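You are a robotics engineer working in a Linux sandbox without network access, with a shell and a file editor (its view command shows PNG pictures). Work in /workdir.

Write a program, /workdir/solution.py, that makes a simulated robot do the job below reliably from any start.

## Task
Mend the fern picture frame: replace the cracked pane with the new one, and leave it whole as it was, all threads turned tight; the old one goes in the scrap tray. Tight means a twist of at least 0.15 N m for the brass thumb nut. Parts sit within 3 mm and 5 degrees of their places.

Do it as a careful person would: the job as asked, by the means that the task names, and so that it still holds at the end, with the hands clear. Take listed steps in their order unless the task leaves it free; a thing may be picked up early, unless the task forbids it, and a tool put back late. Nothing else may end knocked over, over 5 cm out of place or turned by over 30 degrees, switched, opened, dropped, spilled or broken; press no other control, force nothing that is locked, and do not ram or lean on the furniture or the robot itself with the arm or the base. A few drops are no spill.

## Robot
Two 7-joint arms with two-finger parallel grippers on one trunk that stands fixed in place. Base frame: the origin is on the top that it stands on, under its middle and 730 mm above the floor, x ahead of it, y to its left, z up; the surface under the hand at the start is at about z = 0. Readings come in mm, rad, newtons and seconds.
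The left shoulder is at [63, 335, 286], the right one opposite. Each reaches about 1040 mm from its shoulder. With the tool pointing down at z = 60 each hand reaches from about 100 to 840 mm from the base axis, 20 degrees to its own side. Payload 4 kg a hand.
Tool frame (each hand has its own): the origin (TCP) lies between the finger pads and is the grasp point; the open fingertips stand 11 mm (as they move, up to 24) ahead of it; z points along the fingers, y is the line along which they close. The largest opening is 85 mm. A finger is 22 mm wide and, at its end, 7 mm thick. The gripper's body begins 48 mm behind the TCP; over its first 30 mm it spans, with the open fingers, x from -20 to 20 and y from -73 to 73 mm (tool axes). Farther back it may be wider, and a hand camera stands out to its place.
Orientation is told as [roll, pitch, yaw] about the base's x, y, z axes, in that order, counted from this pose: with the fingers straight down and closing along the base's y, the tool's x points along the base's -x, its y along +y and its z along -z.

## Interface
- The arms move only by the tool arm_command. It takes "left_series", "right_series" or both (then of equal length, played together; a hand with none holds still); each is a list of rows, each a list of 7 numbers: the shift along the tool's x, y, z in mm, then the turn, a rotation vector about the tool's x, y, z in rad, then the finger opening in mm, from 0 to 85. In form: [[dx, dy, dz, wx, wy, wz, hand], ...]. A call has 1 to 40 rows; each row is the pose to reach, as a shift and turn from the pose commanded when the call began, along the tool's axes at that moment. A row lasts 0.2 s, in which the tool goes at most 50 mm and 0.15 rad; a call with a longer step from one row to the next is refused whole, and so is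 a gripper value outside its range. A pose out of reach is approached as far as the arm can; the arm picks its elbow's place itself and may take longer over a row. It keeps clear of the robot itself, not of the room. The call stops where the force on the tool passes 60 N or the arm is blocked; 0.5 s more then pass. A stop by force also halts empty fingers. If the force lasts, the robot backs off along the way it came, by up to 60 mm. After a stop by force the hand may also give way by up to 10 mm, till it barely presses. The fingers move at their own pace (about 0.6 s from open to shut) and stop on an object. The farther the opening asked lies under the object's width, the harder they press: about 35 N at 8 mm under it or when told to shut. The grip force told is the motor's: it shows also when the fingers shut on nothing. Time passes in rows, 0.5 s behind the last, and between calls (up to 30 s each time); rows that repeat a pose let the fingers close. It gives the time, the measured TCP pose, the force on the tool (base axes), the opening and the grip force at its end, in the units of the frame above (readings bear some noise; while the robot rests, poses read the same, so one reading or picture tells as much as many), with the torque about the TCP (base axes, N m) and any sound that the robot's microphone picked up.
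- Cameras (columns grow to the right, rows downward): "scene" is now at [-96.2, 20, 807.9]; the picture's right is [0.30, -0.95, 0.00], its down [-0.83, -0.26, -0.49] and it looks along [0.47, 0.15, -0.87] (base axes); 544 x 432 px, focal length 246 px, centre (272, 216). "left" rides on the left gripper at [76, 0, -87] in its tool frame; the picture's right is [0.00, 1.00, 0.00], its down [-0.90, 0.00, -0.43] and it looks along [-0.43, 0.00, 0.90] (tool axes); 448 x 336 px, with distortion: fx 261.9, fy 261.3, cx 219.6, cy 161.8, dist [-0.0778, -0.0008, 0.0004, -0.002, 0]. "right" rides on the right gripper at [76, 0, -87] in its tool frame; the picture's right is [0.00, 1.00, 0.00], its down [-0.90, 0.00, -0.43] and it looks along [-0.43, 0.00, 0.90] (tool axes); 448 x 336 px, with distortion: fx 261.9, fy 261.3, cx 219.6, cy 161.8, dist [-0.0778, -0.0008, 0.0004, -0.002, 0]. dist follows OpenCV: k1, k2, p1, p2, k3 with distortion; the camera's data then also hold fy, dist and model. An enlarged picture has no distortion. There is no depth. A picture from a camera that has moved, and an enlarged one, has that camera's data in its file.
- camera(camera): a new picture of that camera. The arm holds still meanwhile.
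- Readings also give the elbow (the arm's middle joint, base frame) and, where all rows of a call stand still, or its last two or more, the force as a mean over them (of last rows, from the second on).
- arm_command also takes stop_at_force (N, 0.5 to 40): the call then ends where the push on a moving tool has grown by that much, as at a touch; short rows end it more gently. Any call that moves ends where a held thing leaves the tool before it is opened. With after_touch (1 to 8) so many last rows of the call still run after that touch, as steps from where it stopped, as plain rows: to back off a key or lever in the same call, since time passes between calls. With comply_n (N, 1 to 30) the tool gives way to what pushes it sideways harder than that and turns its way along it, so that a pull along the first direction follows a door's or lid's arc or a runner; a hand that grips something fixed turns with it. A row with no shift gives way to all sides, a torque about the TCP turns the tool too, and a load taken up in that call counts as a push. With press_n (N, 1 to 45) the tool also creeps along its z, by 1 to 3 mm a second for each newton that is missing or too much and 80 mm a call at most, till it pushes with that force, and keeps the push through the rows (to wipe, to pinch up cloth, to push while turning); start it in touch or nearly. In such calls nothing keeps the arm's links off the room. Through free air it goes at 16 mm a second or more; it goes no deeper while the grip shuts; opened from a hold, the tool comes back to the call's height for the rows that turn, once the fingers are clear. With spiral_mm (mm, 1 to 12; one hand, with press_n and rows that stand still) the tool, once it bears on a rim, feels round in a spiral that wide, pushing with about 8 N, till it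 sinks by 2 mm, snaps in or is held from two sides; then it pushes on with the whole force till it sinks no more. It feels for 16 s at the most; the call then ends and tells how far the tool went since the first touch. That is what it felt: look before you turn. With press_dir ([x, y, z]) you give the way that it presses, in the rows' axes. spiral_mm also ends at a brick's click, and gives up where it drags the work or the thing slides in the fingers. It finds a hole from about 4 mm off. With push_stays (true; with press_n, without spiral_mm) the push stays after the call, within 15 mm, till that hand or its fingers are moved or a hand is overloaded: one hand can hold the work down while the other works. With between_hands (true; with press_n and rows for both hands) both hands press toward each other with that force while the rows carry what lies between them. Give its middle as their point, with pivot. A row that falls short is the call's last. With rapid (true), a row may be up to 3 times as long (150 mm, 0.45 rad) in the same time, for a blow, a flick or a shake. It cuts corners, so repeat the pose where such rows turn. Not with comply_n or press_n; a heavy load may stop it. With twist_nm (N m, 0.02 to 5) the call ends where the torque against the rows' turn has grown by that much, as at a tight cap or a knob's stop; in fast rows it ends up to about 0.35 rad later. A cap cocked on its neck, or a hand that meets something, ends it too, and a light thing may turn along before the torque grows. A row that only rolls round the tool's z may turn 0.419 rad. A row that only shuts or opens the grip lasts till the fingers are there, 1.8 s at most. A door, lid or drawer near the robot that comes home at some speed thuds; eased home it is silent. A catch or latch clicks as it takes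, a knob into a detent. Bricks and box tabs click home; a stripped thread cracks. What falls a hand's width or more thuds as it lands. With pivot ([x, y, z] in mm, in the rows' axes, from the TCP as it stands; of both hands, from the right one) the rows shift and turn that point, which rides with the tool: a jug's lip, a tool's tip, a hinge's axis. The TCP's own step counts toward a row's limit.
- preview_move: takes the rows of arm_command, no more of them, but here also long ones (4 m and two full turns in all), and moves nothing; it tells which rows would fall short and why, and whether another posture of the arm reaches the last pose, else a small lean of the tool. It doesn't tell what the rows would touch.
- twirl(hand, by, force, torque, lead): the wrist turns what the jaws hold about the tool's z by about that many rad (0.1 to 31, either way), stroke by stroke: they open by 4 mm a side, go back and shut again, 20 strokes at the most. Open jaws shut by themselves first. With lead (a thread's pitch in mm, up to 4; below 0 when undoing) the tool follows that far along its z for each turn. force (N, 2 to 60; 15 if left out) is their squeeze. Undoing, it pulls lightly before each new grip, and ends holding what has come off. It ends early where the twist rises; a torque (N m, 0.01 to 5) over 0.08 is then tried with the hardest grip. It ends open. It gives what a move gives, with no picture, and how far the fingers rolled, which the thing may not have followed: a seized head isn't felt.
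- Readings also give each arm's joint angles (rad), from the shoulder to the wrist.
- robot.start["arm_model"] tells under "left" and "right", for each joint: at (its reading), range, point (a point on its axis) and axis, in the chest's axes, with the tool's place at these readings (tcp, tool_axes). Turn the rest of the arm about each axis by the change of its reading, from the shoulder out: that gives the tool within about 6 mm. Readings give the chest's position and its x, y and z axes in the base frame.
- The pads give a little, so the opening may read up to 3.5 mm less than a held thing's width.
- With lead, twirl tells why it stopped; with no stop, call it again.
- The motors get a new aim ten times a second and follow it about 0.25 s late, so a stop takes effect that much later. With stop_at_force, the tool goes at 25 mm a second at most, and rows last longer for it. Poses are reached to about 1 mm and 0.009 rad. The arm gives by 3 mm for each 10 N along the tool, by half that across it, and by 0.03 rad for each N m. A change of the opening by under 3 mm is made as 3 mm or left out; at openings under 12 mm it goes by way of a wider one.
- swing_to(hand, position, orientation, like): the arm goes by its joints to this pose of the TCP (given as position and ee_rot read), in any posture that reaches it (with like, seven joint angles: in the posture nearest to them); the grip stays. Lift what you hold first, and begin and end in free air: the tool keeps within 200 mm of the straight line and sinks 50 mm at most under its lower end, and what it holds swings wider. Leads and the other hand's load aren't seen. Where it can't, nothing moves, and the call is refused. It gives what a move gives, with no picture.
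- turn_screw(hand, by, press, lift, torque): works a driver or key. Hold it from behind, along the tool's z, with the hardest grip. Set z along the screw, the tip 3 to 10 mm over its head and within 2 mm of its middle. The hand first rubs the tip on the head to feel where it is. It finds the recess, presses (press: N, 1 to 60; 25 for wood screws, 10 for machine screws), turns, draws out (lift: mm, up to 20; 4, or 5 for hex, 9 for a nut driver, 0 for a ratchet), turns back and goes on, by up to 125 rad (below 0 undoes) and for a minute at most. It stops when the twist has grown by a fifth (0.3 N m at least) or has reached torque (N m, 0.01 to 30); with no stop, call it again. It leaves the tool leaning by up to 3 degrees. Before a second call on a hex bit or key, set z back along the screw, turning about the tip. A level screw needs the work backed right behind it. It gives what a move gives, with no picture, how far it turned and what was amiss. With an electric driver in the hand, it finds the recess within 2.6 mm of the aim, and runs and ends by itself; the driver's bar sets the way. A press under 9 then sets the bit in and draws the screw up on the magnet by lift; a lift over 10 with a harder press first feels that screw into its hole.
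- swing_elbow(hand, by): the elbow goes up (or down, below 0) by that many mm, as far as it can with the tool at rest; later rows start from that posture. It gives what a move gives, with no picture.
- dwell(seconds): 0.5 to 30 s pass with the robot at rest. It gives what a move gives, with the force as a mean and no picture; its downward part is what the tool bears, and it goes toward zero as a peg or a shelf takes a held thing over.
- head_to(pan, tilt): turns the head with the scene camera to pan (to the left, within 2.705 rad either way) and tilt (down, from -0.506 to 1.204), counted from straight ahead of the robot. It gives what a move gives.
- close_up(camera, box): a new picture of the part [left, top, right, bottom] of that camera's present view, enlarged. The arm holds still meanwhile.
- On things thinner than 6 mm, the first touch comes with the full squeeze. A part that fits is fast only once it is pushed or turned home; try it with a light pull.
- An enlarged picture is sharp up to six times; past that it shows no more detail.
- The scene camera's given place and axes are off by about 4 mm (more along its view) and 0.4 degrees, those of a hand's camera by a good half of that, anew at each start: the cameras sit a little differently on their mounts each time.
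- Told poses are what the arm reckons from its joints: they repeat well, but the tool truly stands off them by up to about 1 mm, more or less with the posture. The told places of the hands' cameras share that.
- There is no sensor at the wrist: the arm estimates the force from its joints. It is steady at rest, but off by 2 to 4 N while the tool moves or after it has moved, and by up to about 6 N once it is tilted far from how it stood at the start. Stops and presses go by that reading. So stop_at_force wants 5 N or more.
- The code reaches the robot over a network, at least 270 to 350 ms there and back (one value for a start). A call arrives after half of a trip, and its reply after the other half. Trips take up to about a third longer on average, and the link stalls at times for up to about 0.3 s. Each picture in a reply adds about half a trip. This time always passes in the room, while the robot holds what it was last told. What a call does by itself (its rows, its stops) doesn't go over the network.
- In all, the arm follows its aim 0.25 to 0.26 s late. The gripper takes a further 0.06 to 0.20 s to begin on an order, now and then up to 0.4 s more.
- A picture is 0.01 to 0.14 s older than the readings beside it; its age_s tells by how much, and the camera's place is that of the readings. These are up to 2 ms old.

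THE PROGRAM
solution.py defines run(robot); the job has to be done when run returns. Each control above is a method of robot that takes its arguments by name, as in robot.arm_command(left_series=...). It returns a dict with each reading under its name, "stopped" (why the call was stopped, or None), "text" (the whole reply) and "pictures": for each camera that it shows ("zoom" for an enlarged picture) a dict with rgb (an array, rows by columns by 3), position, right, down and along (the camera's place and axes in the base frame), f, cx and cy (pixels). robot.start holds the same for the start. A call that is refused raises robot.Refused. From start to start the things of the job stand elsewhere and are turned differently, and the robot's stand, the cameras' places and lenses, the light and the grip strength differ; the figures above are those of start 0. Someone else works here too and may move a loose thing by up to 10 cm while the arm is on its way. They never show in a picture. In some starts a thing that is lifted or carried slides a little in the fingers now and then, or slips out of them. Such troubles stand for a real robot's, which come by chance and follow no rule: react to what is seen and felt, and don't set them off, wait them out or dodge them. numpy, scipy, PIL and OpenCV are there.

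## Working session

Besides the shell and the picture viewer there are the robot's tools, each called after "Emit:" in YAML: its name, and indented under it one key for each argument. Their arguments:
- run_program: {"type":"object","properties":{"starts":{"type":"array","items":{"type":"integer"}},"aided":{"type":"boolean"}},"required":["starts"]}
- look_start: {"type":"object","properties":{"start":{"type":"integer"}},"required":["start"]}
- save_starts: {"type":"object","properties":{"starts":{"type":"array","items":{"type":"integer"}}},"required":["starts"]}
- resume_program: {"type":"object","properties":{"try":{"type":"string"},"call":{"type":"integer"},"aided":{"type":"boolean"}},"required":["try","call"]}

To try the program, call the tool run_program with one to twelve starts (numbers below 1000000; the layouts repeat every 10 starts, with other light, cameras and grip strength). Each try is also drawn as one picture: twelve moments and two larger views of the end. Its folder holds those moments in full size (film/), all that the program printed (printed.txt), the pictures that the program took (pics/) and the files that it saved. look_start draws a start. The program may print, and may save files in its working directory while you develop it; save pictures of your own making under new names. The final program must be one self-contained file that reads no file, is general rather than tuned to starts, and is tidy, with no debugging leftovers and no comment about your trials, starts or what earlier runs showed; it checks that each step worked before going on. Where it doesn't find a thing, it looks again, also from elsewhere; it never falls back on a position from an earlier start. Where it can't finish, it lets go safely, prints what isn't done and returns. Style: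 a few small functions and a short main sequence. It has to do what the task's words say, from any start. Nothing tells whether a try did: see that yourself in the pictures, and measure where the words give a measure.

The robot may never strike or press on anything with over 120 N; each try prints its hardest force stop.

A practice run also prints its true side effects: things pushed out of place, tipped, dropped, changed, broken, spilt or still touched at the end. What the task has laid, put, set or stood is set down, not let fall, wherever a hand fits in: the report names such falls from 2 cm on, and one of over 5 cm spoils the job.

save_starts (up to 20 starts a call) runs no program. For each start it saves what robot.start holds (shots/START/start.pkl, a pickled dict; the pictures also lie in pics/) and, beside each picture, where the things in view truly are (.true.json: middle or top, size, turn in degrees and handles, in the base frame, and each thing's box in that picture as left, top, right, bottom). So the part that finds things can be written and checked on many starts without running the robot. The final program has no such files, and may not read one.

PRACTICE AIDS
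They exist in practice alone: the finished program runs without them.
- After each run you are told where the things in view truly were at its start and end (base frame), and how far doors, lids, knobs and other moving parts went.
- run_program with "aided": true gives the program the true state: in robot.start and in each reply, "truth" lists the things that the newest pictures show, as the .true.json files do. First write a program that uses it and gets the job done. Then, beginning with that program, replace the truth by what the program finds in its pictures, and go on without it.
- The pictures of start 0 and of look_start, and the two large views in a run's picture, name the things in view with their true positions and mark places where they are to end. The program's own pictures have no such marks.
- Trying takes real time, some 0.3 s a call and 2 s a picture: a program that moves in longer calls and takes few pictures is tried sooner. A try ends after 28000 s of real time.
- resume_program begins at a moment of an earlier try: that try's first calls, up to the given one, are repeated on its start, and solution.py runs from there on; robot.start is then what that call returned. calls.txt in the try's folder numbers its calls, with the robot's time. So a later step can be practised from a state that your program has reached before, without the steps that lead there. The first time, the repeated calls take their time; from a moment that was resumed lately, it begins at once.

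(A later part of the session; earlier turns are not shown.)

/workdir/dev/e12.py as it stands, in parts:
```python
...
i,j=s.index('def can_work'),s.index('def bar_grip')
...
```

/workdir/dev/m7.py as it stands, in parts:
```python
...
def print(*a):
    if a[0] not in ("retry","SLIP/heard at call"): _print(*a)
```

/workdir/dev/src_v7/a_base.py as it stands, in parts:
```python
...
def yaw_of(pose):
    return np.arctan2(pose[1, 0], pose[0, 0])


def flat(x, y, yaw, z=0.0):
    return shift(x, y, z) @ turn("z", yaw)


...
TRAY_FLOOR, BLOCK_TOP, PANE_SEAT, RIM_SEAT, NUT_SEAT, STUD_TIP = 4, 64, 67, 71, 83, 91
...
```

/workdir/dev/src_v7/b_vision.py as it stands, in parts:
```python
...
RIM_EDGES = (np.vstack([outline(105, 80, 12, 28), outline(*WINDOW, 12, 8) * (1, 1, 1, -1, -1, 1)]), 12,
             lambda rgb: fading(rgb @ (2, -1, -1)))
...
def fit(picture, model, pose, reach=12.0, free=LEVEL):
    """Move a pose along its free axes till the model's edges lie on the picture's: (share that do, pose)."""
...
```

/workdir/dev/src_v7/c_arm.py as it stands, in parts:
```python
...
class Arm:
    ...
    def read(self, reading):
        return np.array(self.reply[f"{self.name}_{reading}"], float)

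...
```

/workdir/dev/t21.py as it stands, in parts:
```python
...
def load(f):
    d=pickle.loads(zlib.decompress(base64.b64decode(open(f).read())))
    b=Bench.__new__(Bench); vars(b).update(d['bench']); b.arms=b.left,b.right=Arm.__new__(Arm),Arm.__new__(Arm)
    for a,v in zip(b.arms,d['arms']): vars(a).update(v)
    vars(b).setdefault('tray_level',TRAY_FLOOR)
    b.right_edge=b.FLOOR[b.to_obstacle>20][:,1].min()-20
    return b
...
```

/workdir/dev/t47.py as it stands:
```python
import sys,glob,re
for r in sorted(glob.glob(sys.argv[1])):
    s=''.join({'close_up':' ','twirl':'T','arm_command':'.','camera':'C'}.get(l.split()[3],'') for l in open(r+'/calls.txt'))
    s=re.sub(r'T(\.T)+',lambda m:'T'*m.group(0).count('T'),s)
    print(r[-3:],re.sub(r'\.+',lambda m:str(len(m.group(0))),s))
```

Emit:
run_program:
  starts: [3110,4721,5832,6943,7154,8265,9376,10487,11598,12609]

```text
start 3110: the program ran to its end; ended at 1930 s after 493 calls; force stops 0; side effects: none; picture: runs/027_start3110/film.png
truly, at the start (base frame, mm): fern picture middle [329.0, 172.0, 46.0], turned -111.0 degrees; new pane middle [239.0, 457.0, 66.0], turned -104.0 degrees; oak rim middle [329.0, 172.0, 77.0], turned -111.0 degrees; brass thumb nut middle [301.0, 276.0, 90.0], turned -111.0 degrees; brass thumb nut middle [239.0, 112.0, 90.0], turned -111.0 degrees; brass thumb nut middle [419.0, 232.0, 90.0], turned -111.0 degrees; brass thumb nut middle [357.0, 67.0, 90.0], turned -111.0 degrees; cracked pane middle [329.0, 172.0, 69.0], turned -111.0 degrees; scrap top [319.0, -119.0, 4.0], turned -82.0 degrees; easel leaflet middle [637.0, 431.0, 133.0], turned -90.0 degrees; glazing leaflet middle [603.0, -83.0, 133.0], turned -93.0 degrees; scrap tray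 middle [319.0, -119.0, 15.0], turned -82.0 degrees; felted block middle [239.0, 457.0, 32.0], turned -104.0 degrees
truly, at the end (base frame, mm): fern picture middle [330.0, 172.0, 46.0], turned -110.0 degrees; new pane middle [331.0, 172.0, 69.0], turned -110.0 degrees; oak rim middle [331.0, 172.0, 77.0], turned -111.0 degrees; brass thumb nut middle [302.0, 276.0, 90.0], turned 40.0 degrees; brass thumb nut middle [241.0, 111.0, 90.0], turned -34.0 degrees; brass thumb nut middle [420.0, 232.0, 90.0], turned 78.0 degrees; brass thumb nut middle [359.0, 67.0, 90.0], turned 64.0 degrees; cracked pane middle [323.0, -145.0, 6.0], turned 98.0 degrees; scrap top [319.0, -123.0, 4.0], turned -82.0 degrees; shipping label middle [183.0, 761.0, 75.0], turned -90.0 degrees; red team shirt middle [316.0, -389.0, 35.0], its own corners (two of the hem, then the upper outer ends) [[236.0, -383.0, 2.0], [315.0, -363.0, 1.0], [334.0, -487.0, 1.0], [256.0, -316.0, 3.0]], the middle of its top edge [408.0, -441.0, 2.0], 18% lying open; glazing leaflet middle [603.0, -83.0, 133.0], turned -93.0 degrees; scrap tray middle [319.0, -123.0, 15.0], turned -82.0 degrees

start 4721: the program ran to its end; ended at 1825 s after 464 calls; force stops 0; side effects: none; picture: runs/027_start4721/film.png
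truly, at the start (base frame, mm): fern picture middle [291.0, 217.0, 46.0], turned -117.0 degrees; new pane middle [312.0, 544.0, 66.0], turned -93.0 degrees; oak rim middle [291.0, 217.0, 77.0], turned -117.0 degrees; brass thumb nut middle [275.0, 324.0, 90.0], turned -117.0 degrees; brass thumb nut middle [195.0, 168.0, 90.0], turned -117.0 degrees; brass thumb nut middle [387.0, 267.0, 90.0], turned -117.0 degrees; brass thumb nut middle [307.0, 110.0, 90.0], turned -117.0 degrees; cracked pane middle [291.0, 217.0, 69.0], turned -117.0 degrees; scrap top [334.0, -97.0, 4.0], turned -117.0 degrees; easel leaflet middle [637.0, 431.0, 133.0], turned -90.0 degrees; felted block middle [312.0, 544.0, 32.0], turned -93.0 degrees; scrap tray middle [334.0, -97.0, 15.0], turned -117.0 degrees; glazing leaflet middle [631.0, -40.0, 133.0], turned -89.0 degrees
truly, at the end (base frame, mm):

start 5832: the program ran to its end; ended at 1892 s after 474 calls; force stops 0; side effects: none; picture: runs/027_start5832/film.png
truly, at the start (base frame, mm): fern picture middle [253.0, 218.0, 46.0], turned -111.0 degrees; new pane middle [286.0, 538.0, 66.0], turned -95.0 degrees; oak rim middle [253.0, 218.0, 77.0], turned -111.0 degrees; brass thumb nut middle [227.0, 323.0, 90.0], turned -111.0 degrees; brass thumb nut middle [162.0, 159.0, 90.0], turned -111.0 degrees; brass thumb nut middle [344.0, 277.0, 90.0], turned -111.0 degrees; brass thumb nut middle [280.0, 113.0, 90.0], turned -111.0 degrees; cracked pane middle [253.0, 218.0, 69.0], turned -111.0 degrees; scrap top [331.0, -53.0, 4.0], turned -91.0 degrees; scrap tray middle [331.0, -53.0, 15.0], turned -91.0 degrees; glazing leaflet middle [554.0, -122.0, 133.0], turned -90.0 degrees; felted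 block middle [286.0, 538.0, 32.0], turned -95.0 degrees; easel leaflet middle [637.0, 431.0, 133.0], turned -90.0 degrees; shipping label middle [183.0, 761.0, 75.0], turned -90.0 degrees; label feeder middle [209.0, 761.0, 38.0], turned -90.0 degrees
truly, at the end (base frame, mm):

start 6943: the program ran to its end; ended at 1835 s after 440 calls; force stops 0; side effects: none; picture: runs/027_start6943/film.png
truly, at the start (base frame, mm): fern picture middle [331.0, 185.0, 46.0], turned -66.0 degrees; new pane middle [221.0, 462.0, 66.0], turned -87.0 degrees; oak rim middle [331.0, 185.0, 77.0], turned -66.0 degrees; brass thumb nut middle [237.0, 239.0, 90.0], turned -66.0 degrees; brass thumb nut middle [310.0, 79.0, 90.0], turned -66.0 degrees; brass thumb nut middle [352.0, 291.0, 90.0], turned -66.0 degrees; brass thumb nut middle [424.0, 131.0, 90.0], turned -66.0 degrees; cracked pane middle [331.0, 185.0, 69.0], turned -66.0 degrees; scrap top [308.0, -119.0, 4.0], turned -78.0 degrees; glazing leaflet middle [599.0, -54.0, 133.0], turned -88.0 degrees; scrap tray middle [308.0, -119.0, 15.0], turned -78.0 degrees; easel leaflet middle [637.0, 431.0, 133.0], turned -90.0 degrees; felted block middle [221.0, 462.0, 32.0], turned -87.0 degrees
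truly, at the end (base frame, mm): fern picture middle [331.0, 185.0, 46.0], turned -66.0 degrees; new pane middle [331.0, 184.0, 69.0], turned -66.0 degrees; oak rim middle [330.0, 185.0, 77.0], turned -66.0 degrees; brass thumb nut middle [237.0, 239.0, 90.0], turned 109.0 degrees; brass thumb nut middle [309.0, 78.0, 90.0], turned 62.0 degrees; brass thumb nut middle [352.0, 291.0, 90.0], turned 98.0 degrees; brass thumb nut middle [424.0, 130.0, 90.0], turned 106.0 degrees; cracked pane middle [314.0, -142.0, 6.0], turned 102.0 degrees; scrap top [308.0, -121.0, 4.0], turned -78.0 degrees; shipping label middle [183.0, 761.0, 75.0], turned -90.0 degrees; red team shirt middle [316.0, -389.0, 35.0], its own corners (two of the hem, then the upper outer ends) [[236.0, -383.0, 2.0], [315.0, -363.0, 1.0], [334.0, -487.0, 1.0], [256.0, -316.0, 3.0]], the middle of its top edge [408.0, -441.0, 2.0], 18% lying open; scrap tray middle [308.0, -121.0, 15.0], turned -78.0 degrees; glazing leaflet middle [599.0, -54.0, 133.0], turned -88.0 degrees

start 7154: the program ran to its end; ended at 1903 s after 456 calls; force stops 0; side effects: none; picture: runs/027_start7154/film.png
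truly, at the start (base frame, mm): fern picture middle [200.0, 172.0, 46.0], turned -104.0 degrees; new pane middle [281.0, 525.0, 66.0], turned -61.0 degrees; oak rim middle [200.0, 172.0, 77.0], turned -104.0 degrees; brass thumb nut middle [159.0, 272.0, 90.0], turned -104.0 degrees; brass thumb nut middle [118.0, 101.0, 90.0], turned -104.0 degrees; brass thumb nut middle [282.0, 242.0, 90.0], turned -104.0 degrees; brass thumb nut middle [240.0, 71.0, 90.0], turned -104.0 degrees; cracked pane middle [200.0, 172.0, 69.0], turned -104.0 degrees; scrap top [321.0, -101.0, 4.0], turned -90.0 degrees; felted block middle [281.0, 525.0, 32.0], turned -61.0 degrees; easel leaflet middle [637.0, 431.0, 133.0], turned -90.0 degrees; scrap tray middle [321.0, -101.0, 15.0], turned -90.0 degrees; glazing leaflet middle [586.0, -143.0, 133.0], turned -77.0 degrees; shipping label middle [183.0, 761.0, 75.0], turned -90.0 degrees; label feeder middle [209.0, 761.0, 38.0], turned -90.0 degrees
truly, at the end (base frame, mm): fern picture middle [200.0, 172.0, 46.0], turned -104.0 degrees; new pane middle [200.0, 171.0, 69.0], turned -104.0 degrees; oak rim middle [201.0, 172.0, 77.0], turned -104.0 degrees; brass thumb nut middle [160.0, 272.0, 90.0], turned 82.0 degrees; brass thumb nut middle [118.0, 101.0, 90.0], turned 63.0 degrees; brass thumb nut middle [282.0, 242.0, 90.0], turned 70.0 degrees; brass thumb nut middle [240.0, 71.0, 90.0], turned 63.0 degrees; cracked pane middle [320.0, -125.0, 6.0], turned 90.0 degrees; scrap top [321.0, -103.0, 4.0], turned -90.0 degrees; shipping label middle [183.0, 761.0, 75.0], turned -90.0 degrees; red team shirt middle [316.0, -389.0, 35.0], its own corners (two of the hem, then the upper outer ends) [[236.0, -383.0, 2.0], [315.0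, -363.0, 1.0], [334.0, -487.0, 1.0], [256.0, -316.0, 3.0]], the middle of its top edge [408.0, -441.0, 2.0], 18% lying open; glazing leaflet middle [586.0, -143.0, 133.0], turned -77.0 degrees; label feeder middle [209.0, 761.0, 38.0], turned -90.0 degrees; scrap tray middle [321.0, -103.0, 15.0], turned -90.0 degrees

start 8265: the program ran to its end; ended at 1890 s after 453 calls; force stops 0; side effects: none; picture: runs/027_start8265/film.png
truly, at the start (base frame, mm): fern picture middle [192.0, 193.0, 46.0], turned -88.0 degrees; new pane middle [271.0, 465.0, 66.0], turned -75.0 degrees; oak rim middle [192.0, 193.0, 77.0], turned -88.0 degrees; brass thumb nut middle [127.0, 279.0, 90.0], turned -88.0 degrees; brass thumb nut middle [132.0, 103.0, 90.0], turned -88.0 degrees; brass thumb nut middle [253.0, 283.0, 90.0], turned -88.0 degrees; brass thumb nut middle [258.0, 107.0, 90.0], turned -88.0 degrees; cracked pane middle [192.0, 193.0, 69.0], turned -88.0 degrees; scrap top [287.0, -112.0, 4.0], turned -108.0 degrees; easel leaflet middle [637.0, 431.0, 133.0], turned -90.0 degrees; red team shirt middle [316.0, -389.0, 35.0], its own corners (two of the hem, then the upper outer ends) [[236.0, -383.0, 2.0], [315.0, -363.0, 1.0], [334.0, -487.0, 1.0], [256.0, -316.0, 3.0]], the middle of its top edge [409.0, -441.0, 2.0], 18% lying open; felted block middle [271.0, 465.0, 32.0], turned -75.0 degrees; shipping label middle [183.0, 761.0, 75.0], turned -90.0 degrees; label feeder middle [209.0, 761.0, 38.0], turned -90.0 degrees; glazing leaflet middle [621.0, -24.0, 133.0], turned -86.0 degrees; scrap tray middle [287.0, -112.0, 15.0], turned -108.0 degrees
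truly, at the end (base frame, mm): fern picture middle [193.0, 192.0, 46.0], turned -88.0 degrees; new pane middle [193.0, 192.0, 69.0], turned -88.0 degrees; oak rim middle [193.0, 193.0, 77.0], turned -88.0 degrees; brass thumb nut middle [127.0, 278.0, 90.0], turned -33.0 degrees; brass thumb nut middle [133.0, 102.0, 90.0], turned 54.0 degrees; brass thumb nut middle [253.0, 283.0, 90.0], turned 81.0 degrees; brass thumb nut middle [259.0, 107.0, 90.0], turned 83.0 degrees; cracked pane middle [278.0, -135.0, 6.0], turned 71.0 degrees; scrap top [286.0, -115.0, 4.0], turned -109.0 degrees; shipping label middle [183.0, 761.0, 75.0], turned -90.0 degrees; red team shirt middle [316.0, -389.0, 35.0], its own corners (two of the hem, then the upper outer ends) [[236.0, -383.0, 2.0], [315.0, -363.0, 1.0], [334.0, -487.0, 1.0], [256.0, -316.0, 3.0]], the middle of its top edge [409.0, -441.0, 2.0], 18% lying open; scrap tray middle [286.0, -115.0, 15.0], turned -109.0 degrees

start 9376: the program ran to its end; ended at 1948 s after 502 calls; force stops 0; side effects: none; picture: runs/027_start9376/film.png
truly, at the start (base frame, mm): fern picture middle [196.0, 20.0, 46.0], turned -99.0 degrees; new pane middle [235.0, 339.0, 66.0], turned -98.0 degrees; oak rim middle [196.0, 20.0, 77.0], turned -99.0 degrees; brass thumb nut middle [147.0, 117.0, 90.0], turned -99.0 degrees; brass thumb nut middle [120.0, -57.0, 90.0], turned -99.0 degrees; brass thumb nut middle [271.0, 98.0, 90.0], turned -99.0 degrees; brass thumb nut middle [245.0, -76.0, 90.0], turned -99.0 degrees; cracked pane middle [196.0, 20.0, 69.0], turned -99.0 degrees; scrap top [285.0, -275.0, 4.0], turned -88.0 degrees; glazing leaflet middle [557.0, -205.0, 133.0], turned -85.0 degrees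; scrap tray middle [285.0, -275.0, 15.0], turned -88.0 degrees; easel leaflet middle [587.0, 281.0, 133.0], turned -90.0 degrees; red team shirt middle [266.0, -539.0, 35.0], its own corners (two of the hem, then the upper outer ends) [[186.0, -533.0, 2.0], [265.0, -513.0, 1.0], [284.0, -637.0, 1.0], [206.0, -466.0, 3.0]], the middle of its top edge [359.0, -591.0, 2.0], 18% lying open
truly, at the end (base frame, mm):

start 10487: the program ran to its end; ended at 1974 s after 484 calls; force stops 0; side effects: none; picture: runs/027_start10487/film.png
truly, at the start (base frame, mm): fern picture middle [231.0, 278.0, 46.0], turned -68.0 degrees; new pane middle [281.0, 627.0, 66.0], turned -67.0 degrees; oak rim middle [231.0, 278.0, 77.0], turned -68.0 degrees; brass thumb nut middle [140.0, 336.0, 90.0], turned -68.0 degrees; brass thumb nut middle [205.0, 172.0, 90.0], turned -68.0 degrees; brass thumb nut middle [256.0, 383.0, 90.0], turned -68.0 degrees; brass thumb nut middle [322.0, 219.0, 90.0], turned -68.0 degrees; cracked pane middle [231.0, 278.0, 69.0], turned -68.0 degrees; scrap top [306.0, -23.0, 4.0], turned -70.0 degrees; red team shirt middle [316.0, -289.0, 35.0], its own corners (two of the hem, then the upper outer ends) [[236.0, -283.0, 2.0], [315.0, -263.0, 1.0], [334.0, -387.0, 1.0], [256.0, -216.0, 3.0]], the middle of its top edge [409.0, -341.0, 2.0], 18% lying open; easel leaflet middle [637.0, 531.0, 133.0], turned -90.0 degrees; felted block middle [281.0, 627.0, 32.0], turned -67.0 degrees; glazing leaflet middle [573.0, 55.0, 133.0], turned -90.0 degrees; scrap tray middle [306.0, -23.0, 15.0], turned -70.0 degrees
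truly, at the end (base frame, mm):

start 11598: the program ran to its end; ended at 1906 s after 489 calls; force stops 0; side effects: none; picture: runs/027_start11598/film.png
truly, at the start (base frame, mm): fern picture middle [279.0, 266.0, 46.0], turned -119.0 degrees; new pane middle [302.0, 625.0, 66.0], turned -60.0 degrees; oak rim middle [279.0, 266.0, 77.0], turned -119.0 degrees; brass thumb nut middle [267.0, 373.0, 90.0], turned -119.0 degrees; brass thumb nut middle [182.0, 220.0, 90.0], turned -119.0 degrees; brass thumb nut middle [377.0, 312.0, 90.0], turned -119.0 degrees; brass thumb nut middle [292.0, 158.0, 90.0], turned -119.0 degrees; cracked pane middle [279.0, 266.0, 69.0], turned -119.0 degrees; scrap top [312.0, -39.0, 4.0], turned -83.0 degrees; easel leaflet middle [637.0, 531.0, 133.0], turned -90.0 degrees; felted block middle [302.0, 625.0, 32.0], turned -60.0 degrees; scrap tray middle [312.0, -39.0, 15.0], turned -83.0 degrees; glazing leaflet middle [603.0, 85.0, 133.0], turned -87.0 degrees; red team shirt middle [316.0, -289.0, 35.0], its own corners (two of the hem, then the upper outer ends) [[236.0, -283.0, 2.0], [315.0, -263.0, 1.0], [334.0, -387.0, 1.0], [256.0, -216.0, 3.0]], the middle of its top edge [409.0, -341.0, 2.0], 18% lying open; label feeder middle [209.0, 861.0, 38.0], turned -90.0 degrees; shipping label middle [183.0, 861.0, 75.0], turned -90.0 degrees
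truly, at the end (base frame, mm): fern picture middle [282.0, 267.0, 46.0], turned -119.0 degrees; new pane middle [282.0, 266.0, 69.0], turned -119.0 degrees; oak rim middle [281.0, 266.0, 77.0], turned -119.0 degrees; brass thumb nut middle [269.0, 374.0, 90.0], turned -79.0 degrees; brass thumb nut middle [184.0, 220.0, 90.0], turned 59.0 degrees; brass thumb nut middle [379.0, 314.0, 90.0], turned -12.0 degrees; brass thumb nut middle [294.0, 159.0, 90.0], turned 57.0 degrees; cracked pane middle [315.0, -62.0, 6.0], turned 97.0 degrees; scrap top [313.0, -41.0, 4.0], turned -83.0 degrees; red team shirt middle [316.0, -289.0, 35.0], its own corners (two of the hem, then the upper outer ends) [[236.0, -283.0, 2.0], [315.0, -263.0, 1.0], [334.0, -387.0, 1.0], [256.0, -216.0, 3.0]], the middle of its top edge [409.0, -341.0, 2.0], 18% lying open; shipping label middle [183.0, 861.0, 75.0], turned -90.0 degrees; label feeder middle [209.0, 861.0, 38.0], turned -90.0 degrees; felted block middle [302.0, 625.0, 32.0], turned -60.0 degrees

start 12609: the program ran to its end; ended at 1886 s after 468 calls; force stops 0; side effects: none; picture: runs/027_start12609/film.png
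truly, at the start (base frame, mm): fern picture middle [183.0, -13.0, 46.0], turned -104.0 degrees; new pane middle [280.0, 277.0, 66.0], turned -112.0 degrees; oak rim middle [183.0, -13.0, 77.0], turned -104.0 degrees; brass thumb nut middle [144.0, 88.0, 90.0], turned -104.0 degrees; brass thumb nut middle [100.0, -82.0, 90.0], turned -104.0 degrees; brass thumb nut middle [266.0, 57.0, 90.0], turned -104.0 degrees; brass thumb nut middle [222.0, -114.0, 90.0], turned -104.0 degrees; cracked pane middle [183.0, -13.0, 69.0], turned -104.0 degrees; scrap top [315.0, -300.0, 4.0], turned -71.0 degrees; glazing leaflet middle [608.0, -266.0, 133.0], turned -92.0 degrees; scrap tray middle [315.0, -300.0, 15.0], turned -71.0 degrees; red team shirt middle [316.0, -589.0, 35.0], its own corners (two of the hem, then the upper outer ends) [[236.0, -583.0, 2.0], [315.0, -563.0, 1.0], [334.0, -687.0, 1.0], [256.0, -516.0, 3.0]], the middle of its top edge [408.0, -641.0, 2.0], 18% lying open; easel leaflet middle [637.0, 231.0, 133.0], turned -90.0 degrees
truly, at the end (base frame, mm):
```

```bash
cd /workdir && python dev/t47.py 'runs/027*'; cat runs/027_*/printed.txt | wc -c; cat > dev/t48.py <<'E'
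exec(open('dev/t21.py').read().split("if __name__")[0])
import json
H={4721:(291,217,-117),5832:(253,218,-111),9376:(196,20,-99),10487:(231,278,-68),12609:(183,-13,-104)}
rows=[]
for s,(x,y,a) in H.items():
    d=f'runs/027_start{s}'; f=sorted(glob.glob(d+'/pics/*_zoom.png'))[-1]; j=json.load(open(f[:-3]+'json'))
    p={k:np.array(v) for k,v in j.items()}; p['rgb']=cv2.imread(f)[...,::-1].copy()
    home=flat(x,y,np.radians(a),RIM_SEAT)
    try: sh,q=fit(p,RIM_EDGES,home); print(s,'share %.2f'%sh,'rim off its true start (camera uncalibrated)',(q-home)[:3,3],'deg %.1f'%np.degrees(yaw_of(inv(home)@q)))
    except KeyError as e: print(j.keys())
    film=cv2.imread(d+'/film.png'); rows.append(np.hstack([cv2.resize(film[660:900,120:480],(480,320)),cv2.resize(film[600:1000,693:1226],(427,320)),cv2.resize(cv2.imread(f),(427,320))]))
cv2.imwrite('m.png',np.vstack(rows))
E
python dev/t48.py
```

```text
487 C1 1  2 2 2 2 2 4 3 1 2 4 1 3 2 2 2 1 30 2 29 4 29 2 30 2 10 3 1 2 12  2 3 6  1 1 1 9  1 3 5 1 1 4 2 8 7 9TTTT2 8 2C 2 6 8TTTTT5 6 8TTTT3 7 8TTTT3 4 1 1 1 1 1 3 2
598 C1 1  2 1 2 2 2 4 1 1 1 1 1 1 1 4 1 4 1 1 1 1 1 1 1 4 2 2 2 4 30 4 30 3 29 2 30 2 10 3 1 2 11  2 3 6  1 1 9  1 3 5 1 1 4 2 7 8TTTTT4 7 8TTTT4 6 8TTTT3 7 8TTTT2 4 1 1 1 1 1 1 1 4 2
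609 C1  2 2 2 2 2 4 1 1 1 1 1 1 1 4 3 2 2 4 30 2 30 2 29 4 30 3 10 2 2 2 12  2 3 6  1 1 9  1 2 5 1 1 4 2 7 8TTTT3 7 8TTTT3 7 7 9TTTT5 7 8TTTT4 4 1 1 1 1 1 1 1 4 1
110 C1  2 1 2 2 2 4 1 1 1 1 1 1 1 4 1 4 1 1 3 2 2 2 4 29 2 29 2 29 2 30 2 10 3 1 2 12  2 3 6  1 1 1 1 9  2 3 5 1 1 1 4 2 6 7 9TTTT3 8 2C 1 1 2 6 8TTTT3 6 8TTTT3 7 8TTTT3 4 1 1 1 3 1
721 C1  2 1 2 2 2 4 1 1 1 1 1 1 3 2 2 2 4 30 4 30 3 30 2 30 2 10 3 1 2 12  2 3 6  1 1 1 9  2 3 5 1 1 1 4 2 7 8TTTT4 7 8TTTT5 7 8TTTT3 7 8TTTT3 4 1 1 1 1 1 1 1 4 1
832 C1  2 1 2 2 2 4 1 1 1 1 1 1 3 2 2 2 4 30 4 30 3 29 2 29 2 10 3 1 2 11  2 3 6  1 1 1 1 1 9  2 3 5 1 1 4 2 7 7 9TTTT4 7 7 9TTTT4 6 8TTTTT3 7 8TTTT3 4 1 1 1 3 1
943 C1  2 1 2 2 2 4 1 1 3 2 2 2 4 30 2 30 2 29 2 29 4 10 3 1 2 12  3 4 5  1 1 1 1 8  3 2 5 1 1 4 4 7 8TTTT3 7 8TTTT3 6 8TTTT3 6 8TTTT2 4 1 1 3 1
154 C1  2 2 2 2 2 4 1 3 2 2 2 4 30 2 30 3 30 2 30 4 10 3 1 2 11  2 3 5  1 1 1 8  2 2 5 1 1 4 2 7 8TTTT3 7 7 9TTTT3 7 8TTTT3 7 7 9TTTT4 4 1 3 2
265 C1  2 2 2 2 2 4 1 1 1 1 1 1 1 4 2 2 2 4 30 2 30 2 30 2 30 2 10 3 1 2 12  2 3 5  1 1 8  2 3 5 1 1 1 1 1 1 1 1 4 2 7 8TTTT3 7 8TTTTT3 7 8TTTT3 7 8TTTT3 4 1 3 2
376 C1  2 2 2 2 2 4 1 3 2 2 2 4 30 2 30 4 30 3 30 2 10 3 2 2 11  2 3 5  1 1 9  2 3 7 2 2 10 3 3 5 1 1 5 2 7 8TTTT3 7 8TTTT4 7 8TTTT4 7 8TTTT3 4 1 1 1 1 1 1 1 4 1 4 1 1 1 3 2
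0
4721 share 0.98 rim off its true start (camera uncalibrated) [ 1.4 -0.5  1.8] deg -0.9
5832 share 0.98 rim off its true start (camera uncalibrated) [0.5 0.3 0.3] deg -1.0
9376 share 0.97 rim off its true start (camera uncalibrated) [0.2 3.4 7.4] deg 0.2
10487 share 0.94 rim off its true start (camera uncalibrated) [ 2.5 -0.4 -0.5] deg -0.2
12609 share 0.97 rim off its true start (camera uncalibrated) [-2.6 -0.  -2.3] deg -0.7
```

View /workdir/m.png

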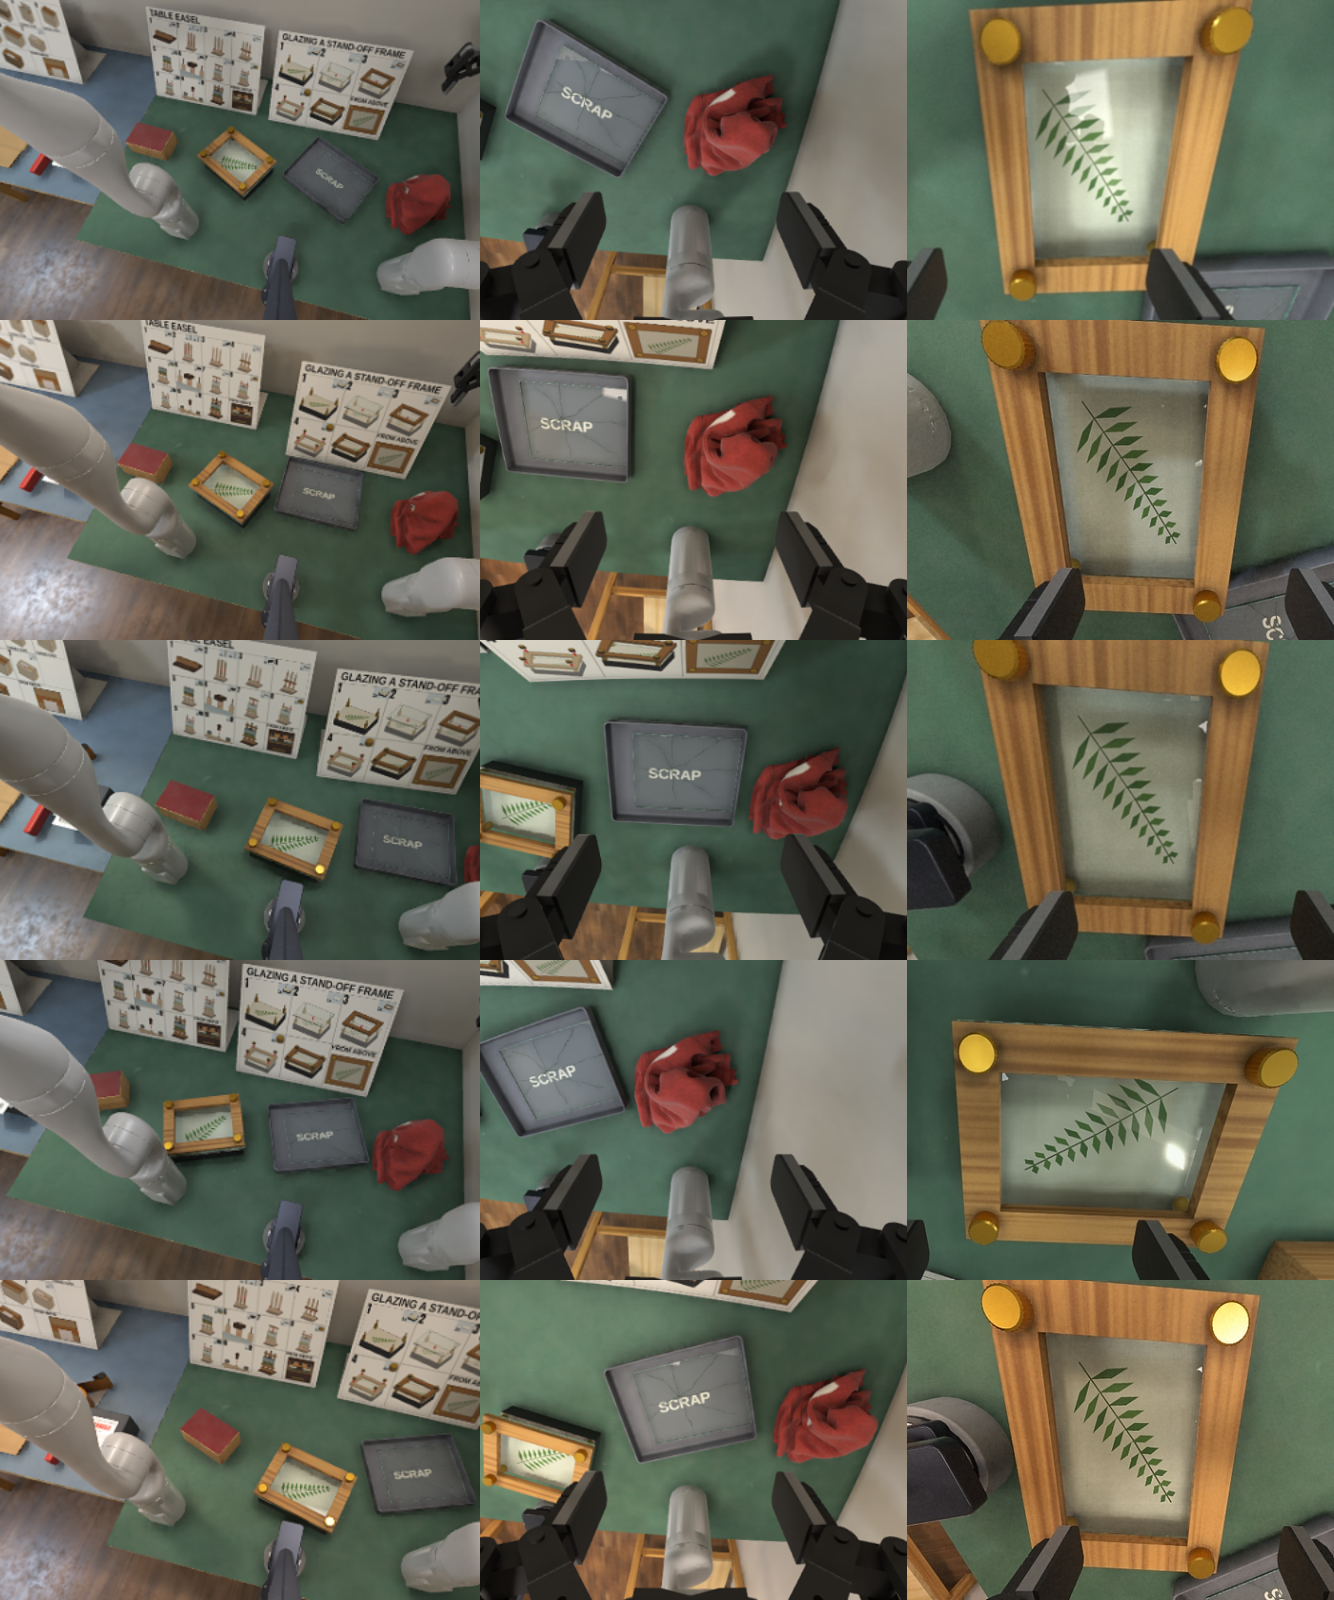

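```bash
cd /workdir && md5sum solution.py && wc -l solution.py && python -c "import ast;ast.parse(open('solution.py').read());print('ok')" && grep -nE "open\(|imwrite|pickle|truth|\.save\(" solution.py; cat dev/t46.py; ls; ls -d */*9376* 2>/dev/null
```

```text
6bc975af6540c02d51c8943c0927a003  solution.py
1345 solution.py
ok
import sys,glob,cv2,numpy as np
rows=[]
for s in sys.argv[2:]:
    ims=[]
    for f in sorted(glob.glob(f'runs/026_start{s}/pics/*_zoom.png'))[6:]:
        im=cv2.resize(cv2.imread(f),(104,78),interpolation=cv2.INTER_AREA); cv2.putText(im,s[-1]+':'+f.split('/')[-1][:3],(2,12),0,.42,(0,255,255),1); ims.append(im)
    ims+=[ims[0]*0]*(-len(ims)%15); rows+=[np.hstack(ims[k:k+15]) for k in range(0,len(ims),15)]
cv2.imwrite(sys.argv[1],np.vstack(rows))
dev
lg
lq
m.png
mc.py
mont.py
mp.py
pics
runs
shots
solution.py
src
start0
tab.py
runs/027_start9376
```

```bash
cd /workdir && sed -i 's/026_/027_/' dev/t46.py && python dev/t46.py /tmp/s9376.png 9376 && ls runs/027_start9376 && ls runs/027_start9376/pics | grep png | tr '\n' ' ' && wc -l runs/027_start9376/calls.txt && cat runs/027_start9376/printed.txt
```

```text
calls.txt
film
film.png
pics
printed.txt
solution.py
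000_left.png 000_right.png 000_scene.png 006_scene.png 010_zoom.png 011_zoom.png 017_zoom.png 021_zoom.png 025_zoom.png 031_zoom.png 035_zoom.png 042_zoom.png 044_zoom.png 049_zoom.png 056_zoom.png 060_zoom.png 064_zoom.png 074_zoom.png 115_zoom.png 119_zoom.png 158_zoom.png 166_zoom.png 202_zoom.png 209_zoom.png 244_zoom.png 248_zoom.png 260_zoom.png 265_zoom.png 268_zoom.png 272_zoom.png 287_zoom.png 288_zoom.png 293_zoom.png 300_zoom.png 307_zoom.png 308_zoom.png 310_zoom.png 312_zoom.png 326_zoom.png 327_zoom.png 330_zoom.png 336_zoom.png 344_zoom.png 347_zoom.png 350_zoom.png 362_zoom.png 366_zoom.png 370_zoom.png 377_zoom.png 379_zoom.png 381_zoom.png 387_zoom.png 390_zoom.png 398_zoom.png 422_zoom.png 431_zoom.png 457_zoom.png 465_zoom.png 490_zoom.png 499_zoom.png 520_zoom.png 525_zoom.png 527_zoom.png 529_zoom.png 531_zoom.png 533_zoom.png 535_zoom.png 537_zoom.png 539_zoom.png 544_zoom.png 546_zoom.png 551_zoom.png 553_zoom.png 555_zoom.png 557_zoom.png 562_zoom.png 502 runs/027_start9376/calls.txt
```

View /tmp/s9376.png

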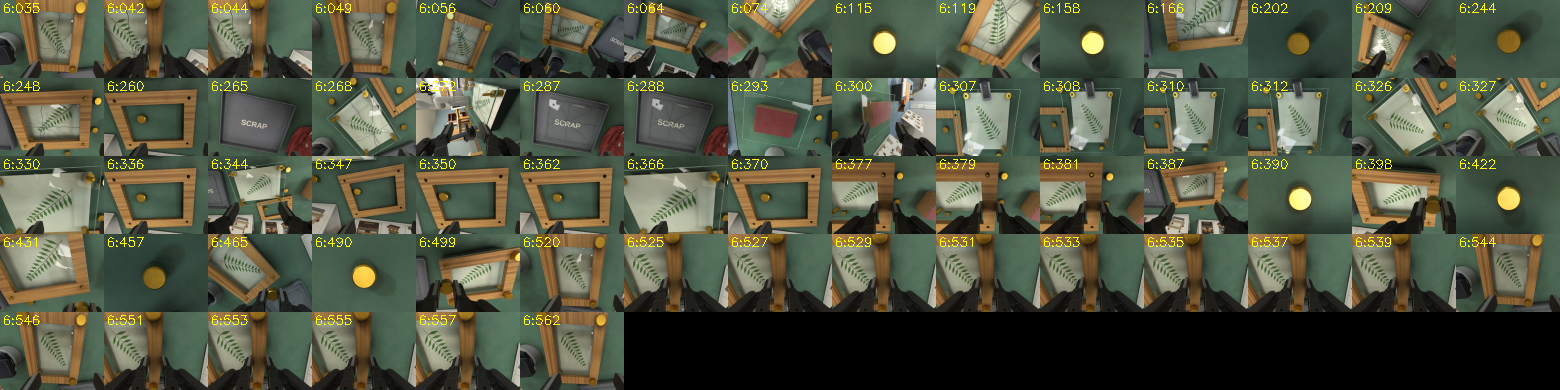

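```bash
cd /workdir && grep -nE "^ *3(3[4-9]|4[0-9]|5[0-9]|6[0-9]|7[0-8])\b" runs/027_start9376/calls.txt | cut -c1-220; python - <<'E'
import cv2,numpy as np
ims=[]
for n in (260,336,344,347,350,362):
    im=cv2.resize(cv2.imread(f'runs/027_start9376/pics/{n}_zoom.png'),(480,360),interpolation=cv2.INTER_AREA)
    cv2.putText(im,str(n),(4,22),0,.8,(0,255,255),2); ims.append(im)
cv2.imwrite('/tmp/r.png',np.vstack([np.hstack(ims[:3]),np.hstack(ims[3:])]))
E
grep -n "^def " solution.py | grep -i rim
```

```text
334:334 985.2 s arm_command
335:335 985.5 s close_up
336:336 990.4 s arm_command
337:337 992.8 s arm_command
338:338 993.1 s close_up
339:339 994.5 s arm_command
340:340 996.1 s arm_command
341:341 1002.3 s arm_command
342:342 1003.5 s arm_command
343:343 1005.8 s arm_command
344:344 1008.2 s arm_command
345:345 1013.2 s arm_command
346:346 1013.5 s close_up
347:347 1014.9 s arm_command
348:348 1017.4 s arm_command
349:349 1021.9 s arm_command
350:350 1023.3 s arm_command
351:351 1024.3 s arm_command
352:352 1025.6 s arm_command
353:353 1026.6 s arm_command
354:354 1030.2 s arm_command
355:355 1091.8 s twirl
356:356 1094.8 s arm_command
357:357 1156.4 s twirl
358:358 1159.5 s arm_command
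359:359 1177.9 s twirl
360:360 1181.4 s arm_command
361:361 1199.2 s twirl
362:362 1200.6 s arm_command
363:363 1202.7 s swing_elbow
364:364 1206.1 s arm_command
365:365 1208.0 s swing_elbow
366:366 1209.8 s arm_command
367:367 1210.1 s close_up
368:368 1211.5 s arm_command
369:369 1213.1 s arm_command
370:370 1219.3 s arm_command
371:371 1220.8 s arm_command
372:372 1223.1 s arm_command
373:373 1225.0 s arm_command
374:374 1229.4 s arm_command
375:375 1229.7 s close_up
376:376 1231.1 s arm_command
377:377 1233.5 s arm_command
378:378 1237.8 s arm_command
180:def outline(half_x, half_y, z, trim):
679:def rim_grip(bench, frame, place, start=None):
689:def rim_place(bench, frame, enough):
796:def fallen_rim(picture):
1032:def lay_rim_down(bench, arm, grip):
1040:def lay_rim_aside(bench):
1055:def put_on_rim(bench):
```

View /tmp/r.png

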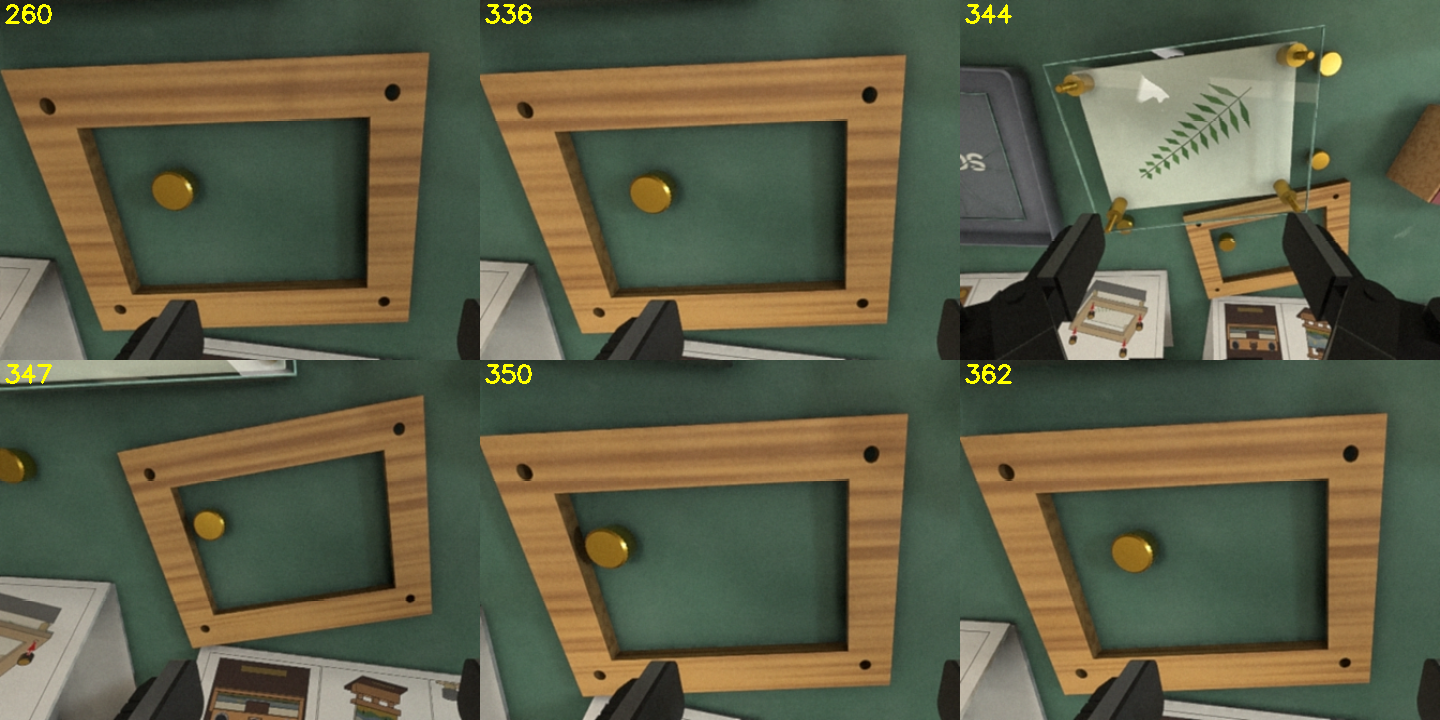

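```bash
cd /workdir && sed -n 1005,1095p solution.py; sed -n 292,325p runs/027_start9376/calls.txt; cat runs/027_start9376/pics/344_zoom.json; echo; cat runs/027_start9376/pics/336_zoom.json
```

```text
    return False


def misfit(pose, goal):
    """How far the frame's corners are from where they would be at a goal."""
    return norm(carry(pose, STUDS) - carry(goal, STUDS), axis=1).max()


def slide_frame(bench, goal):
    """Slide the whole frame over the mat. Wrist and pads give under the load, so the last bit goes by sight."""
    if misfit(bench.things["frame"], goal) < 3:
        return True
    end = raised(goal, RIM_SEAT)
    _, arm, grip = bar_grip(bench, raised(bench.things["frame"], RIM_SEAT), end)
    if not grip_bar(bench, arm, "frame", grip):
        return False
    arm.move(*(pose @ grip for pose in line(raised(bench.things["frame"], RIM_SEAT), end, 4)), stride=7)
    for _ in range(8):
        share, seen = fit(arm.look(), RIM_EDGES, end, 16, IN_PLANE)
        if share < 0.55 or misfit(seen, end) < 1.5:
            break
        arm.move(line(arm.aim, end @ inv(seen) @ arm.aim, 3)[1], stride=4)
    arm.grip(44)
    bench.things["frame"] = goal
    return misfit(find_bar(bench, arm, "frame", grip), goal) < 3


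def lay_rim_down(bench, arm, grip):
    hold = bench.rim_bed @ grip
    arm.hop(raised(hold, 15), stride=20)
    arm.move(hold, stride=4)
    arm.grip(44)
    bench.things["rim"] = bench.rim_bed


def lay_rim_aside(bench):
    """Bring the rim to its bed on the mat, from the frame or from wherever it has got to."""
    name = "frame" if bench.rim_on else "rim"
    _, arm, grip = rim_grip(bench, bench.things["frame"], bench.rim_bed, raised(bench.things[name], LOOKS[name].z))
    if not grip_bar(bench, arm, name, grip):
        return False
    with carrying(bench, arm, "rim", grip):
        if not arm.rise(30, stride=4, stop_at_force=15):
            arm.let_go()
            return False
        lay_rim_down(bench, arm, grip)
    bench.rim_on = False
    return misfit(find_bar(bench, arm, "rim", grip), bench.rim_bed) < 8


def put_on_rim(bench):
    if misfit(bench.things["rim"], bench.rim_bed) > 10 and not lay_rim_aside(bench):
        return False
    _, arm, grip = rim_grip(bench, bench.things["frame"], bench.things["rim"])
    seat = raised(find_bar(bench, arm, "frame", grip), RIM_SEAT)
    if not grip_bar(bench, arm, "rim", grip):
        return False
    with carrying(bench, arm, "rim", grip):
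        arm.hop(raised(seat, 35) @ grip, stride=20)
        if lower_on_studs(arm, arm, RIM_EDGES, grip, seat) is None:
            lay_rim_down(bench, arm, grip)
    arm.grip(44)
    bench.rim_on = seated(view(bench, arm, arm.viewing(seat[:3, 3], NEAR, arm.twist(seat @ grip))), RIM_EDGES, seat)
    if bench.rim_on:
        del bench.things["rim"]
    return bench.rim_on


# ---------------------------------------------------------------- the nuts

NUT_SQUEEZE = 12  # the opening asked for to hold a nut


def roll(arm, by, opening, pitch=0.0):
    """Drive the fingers, then roll the hand along a thread."""
    angles = np.linspace(0, by, int(abs(by) / 0.415) + 2)
    arm.play([[0, 0, pitch * angle / (2 * np.pi), 0, 0, angle, opening] for angle in angles])


def over_stud(bench, arm, k, z, twist):
    """The hand's pose over a stud, from a close look at the frame."""
    return arm.above(carry(find(bench, arm, "frame", STUDS[k], NEAR, twist), STUDS[k]), z, twist)


def thread_holds(arm, pull=6):
    """Pull at the held nut by some mm; tells whether it stays on its stud, and if so eases off again."""
    arm.follow([raised(arm.aim, pull)] * 3, NUT_SQUEEZE)
    lag, load = (arm.aim - arm.pose)[2, 3], -arm.read("ft_force")[2]
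    holds = load > 2 and load + 3.3 * lag > 7
    if holds:
        arm.rise(-pull)
292 885.2 s arm_command
293 890.0 s arm_command
294 890.3 s close_up
295 895.4 s arm_command
296 900.5 s arm_command
297 900.8 s close_up
298 902.9 s arm_command
299 904.4 s arm_command
300 904.7 s close_up
301 906.3 s arm_command
302 911.4 s arm_command
303 912.8 s arm_command
304 915.2 s arm_command
305 917.2 s arm_command
306 919.6 s arm_command
307 921.2 s arm_command
308 922.5 s arm_command
309 924.7 s arm_command
310 926.0 s arm_command
311 926.4 s close_up
312 927.8 s arm_command
313 932.6 s arm_command
314 937.6 s arm_command
315 937.9 s close_up
316 939.3 s arm_command
317 944.0 s arm_command
318 949.1 s arm_command
319 949.4 s close_up
320 951.6 s arm_command
321 956.6 s arm_command
322 958.0 s arm_command
323 960.2 s arm_command
324 963.5 s arm_command
325 963.8 s close_up
{"position": [150.4, 13.9, 279.0], "right": [-0.0705, 0.9975, 0.0017], "down": [0.9025, 0.063, 0.4261], "along": [0.4249, 0.0316, -0.9047], "f": 226.2, "cx": 216.2, "cy": 159.7, "age_s": 0.054}
{"position": [304.0, 157.1, 208.3], "right": [-0.1553, 0.9879, 0.0002], "down": [0.8927, 0.1402, 0.4285], "along": [0.4233, 0.0666, -0.9035], "f": 323.6, "cx": 305.9, "cy": 223.5, "age_s": 0.053}
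```

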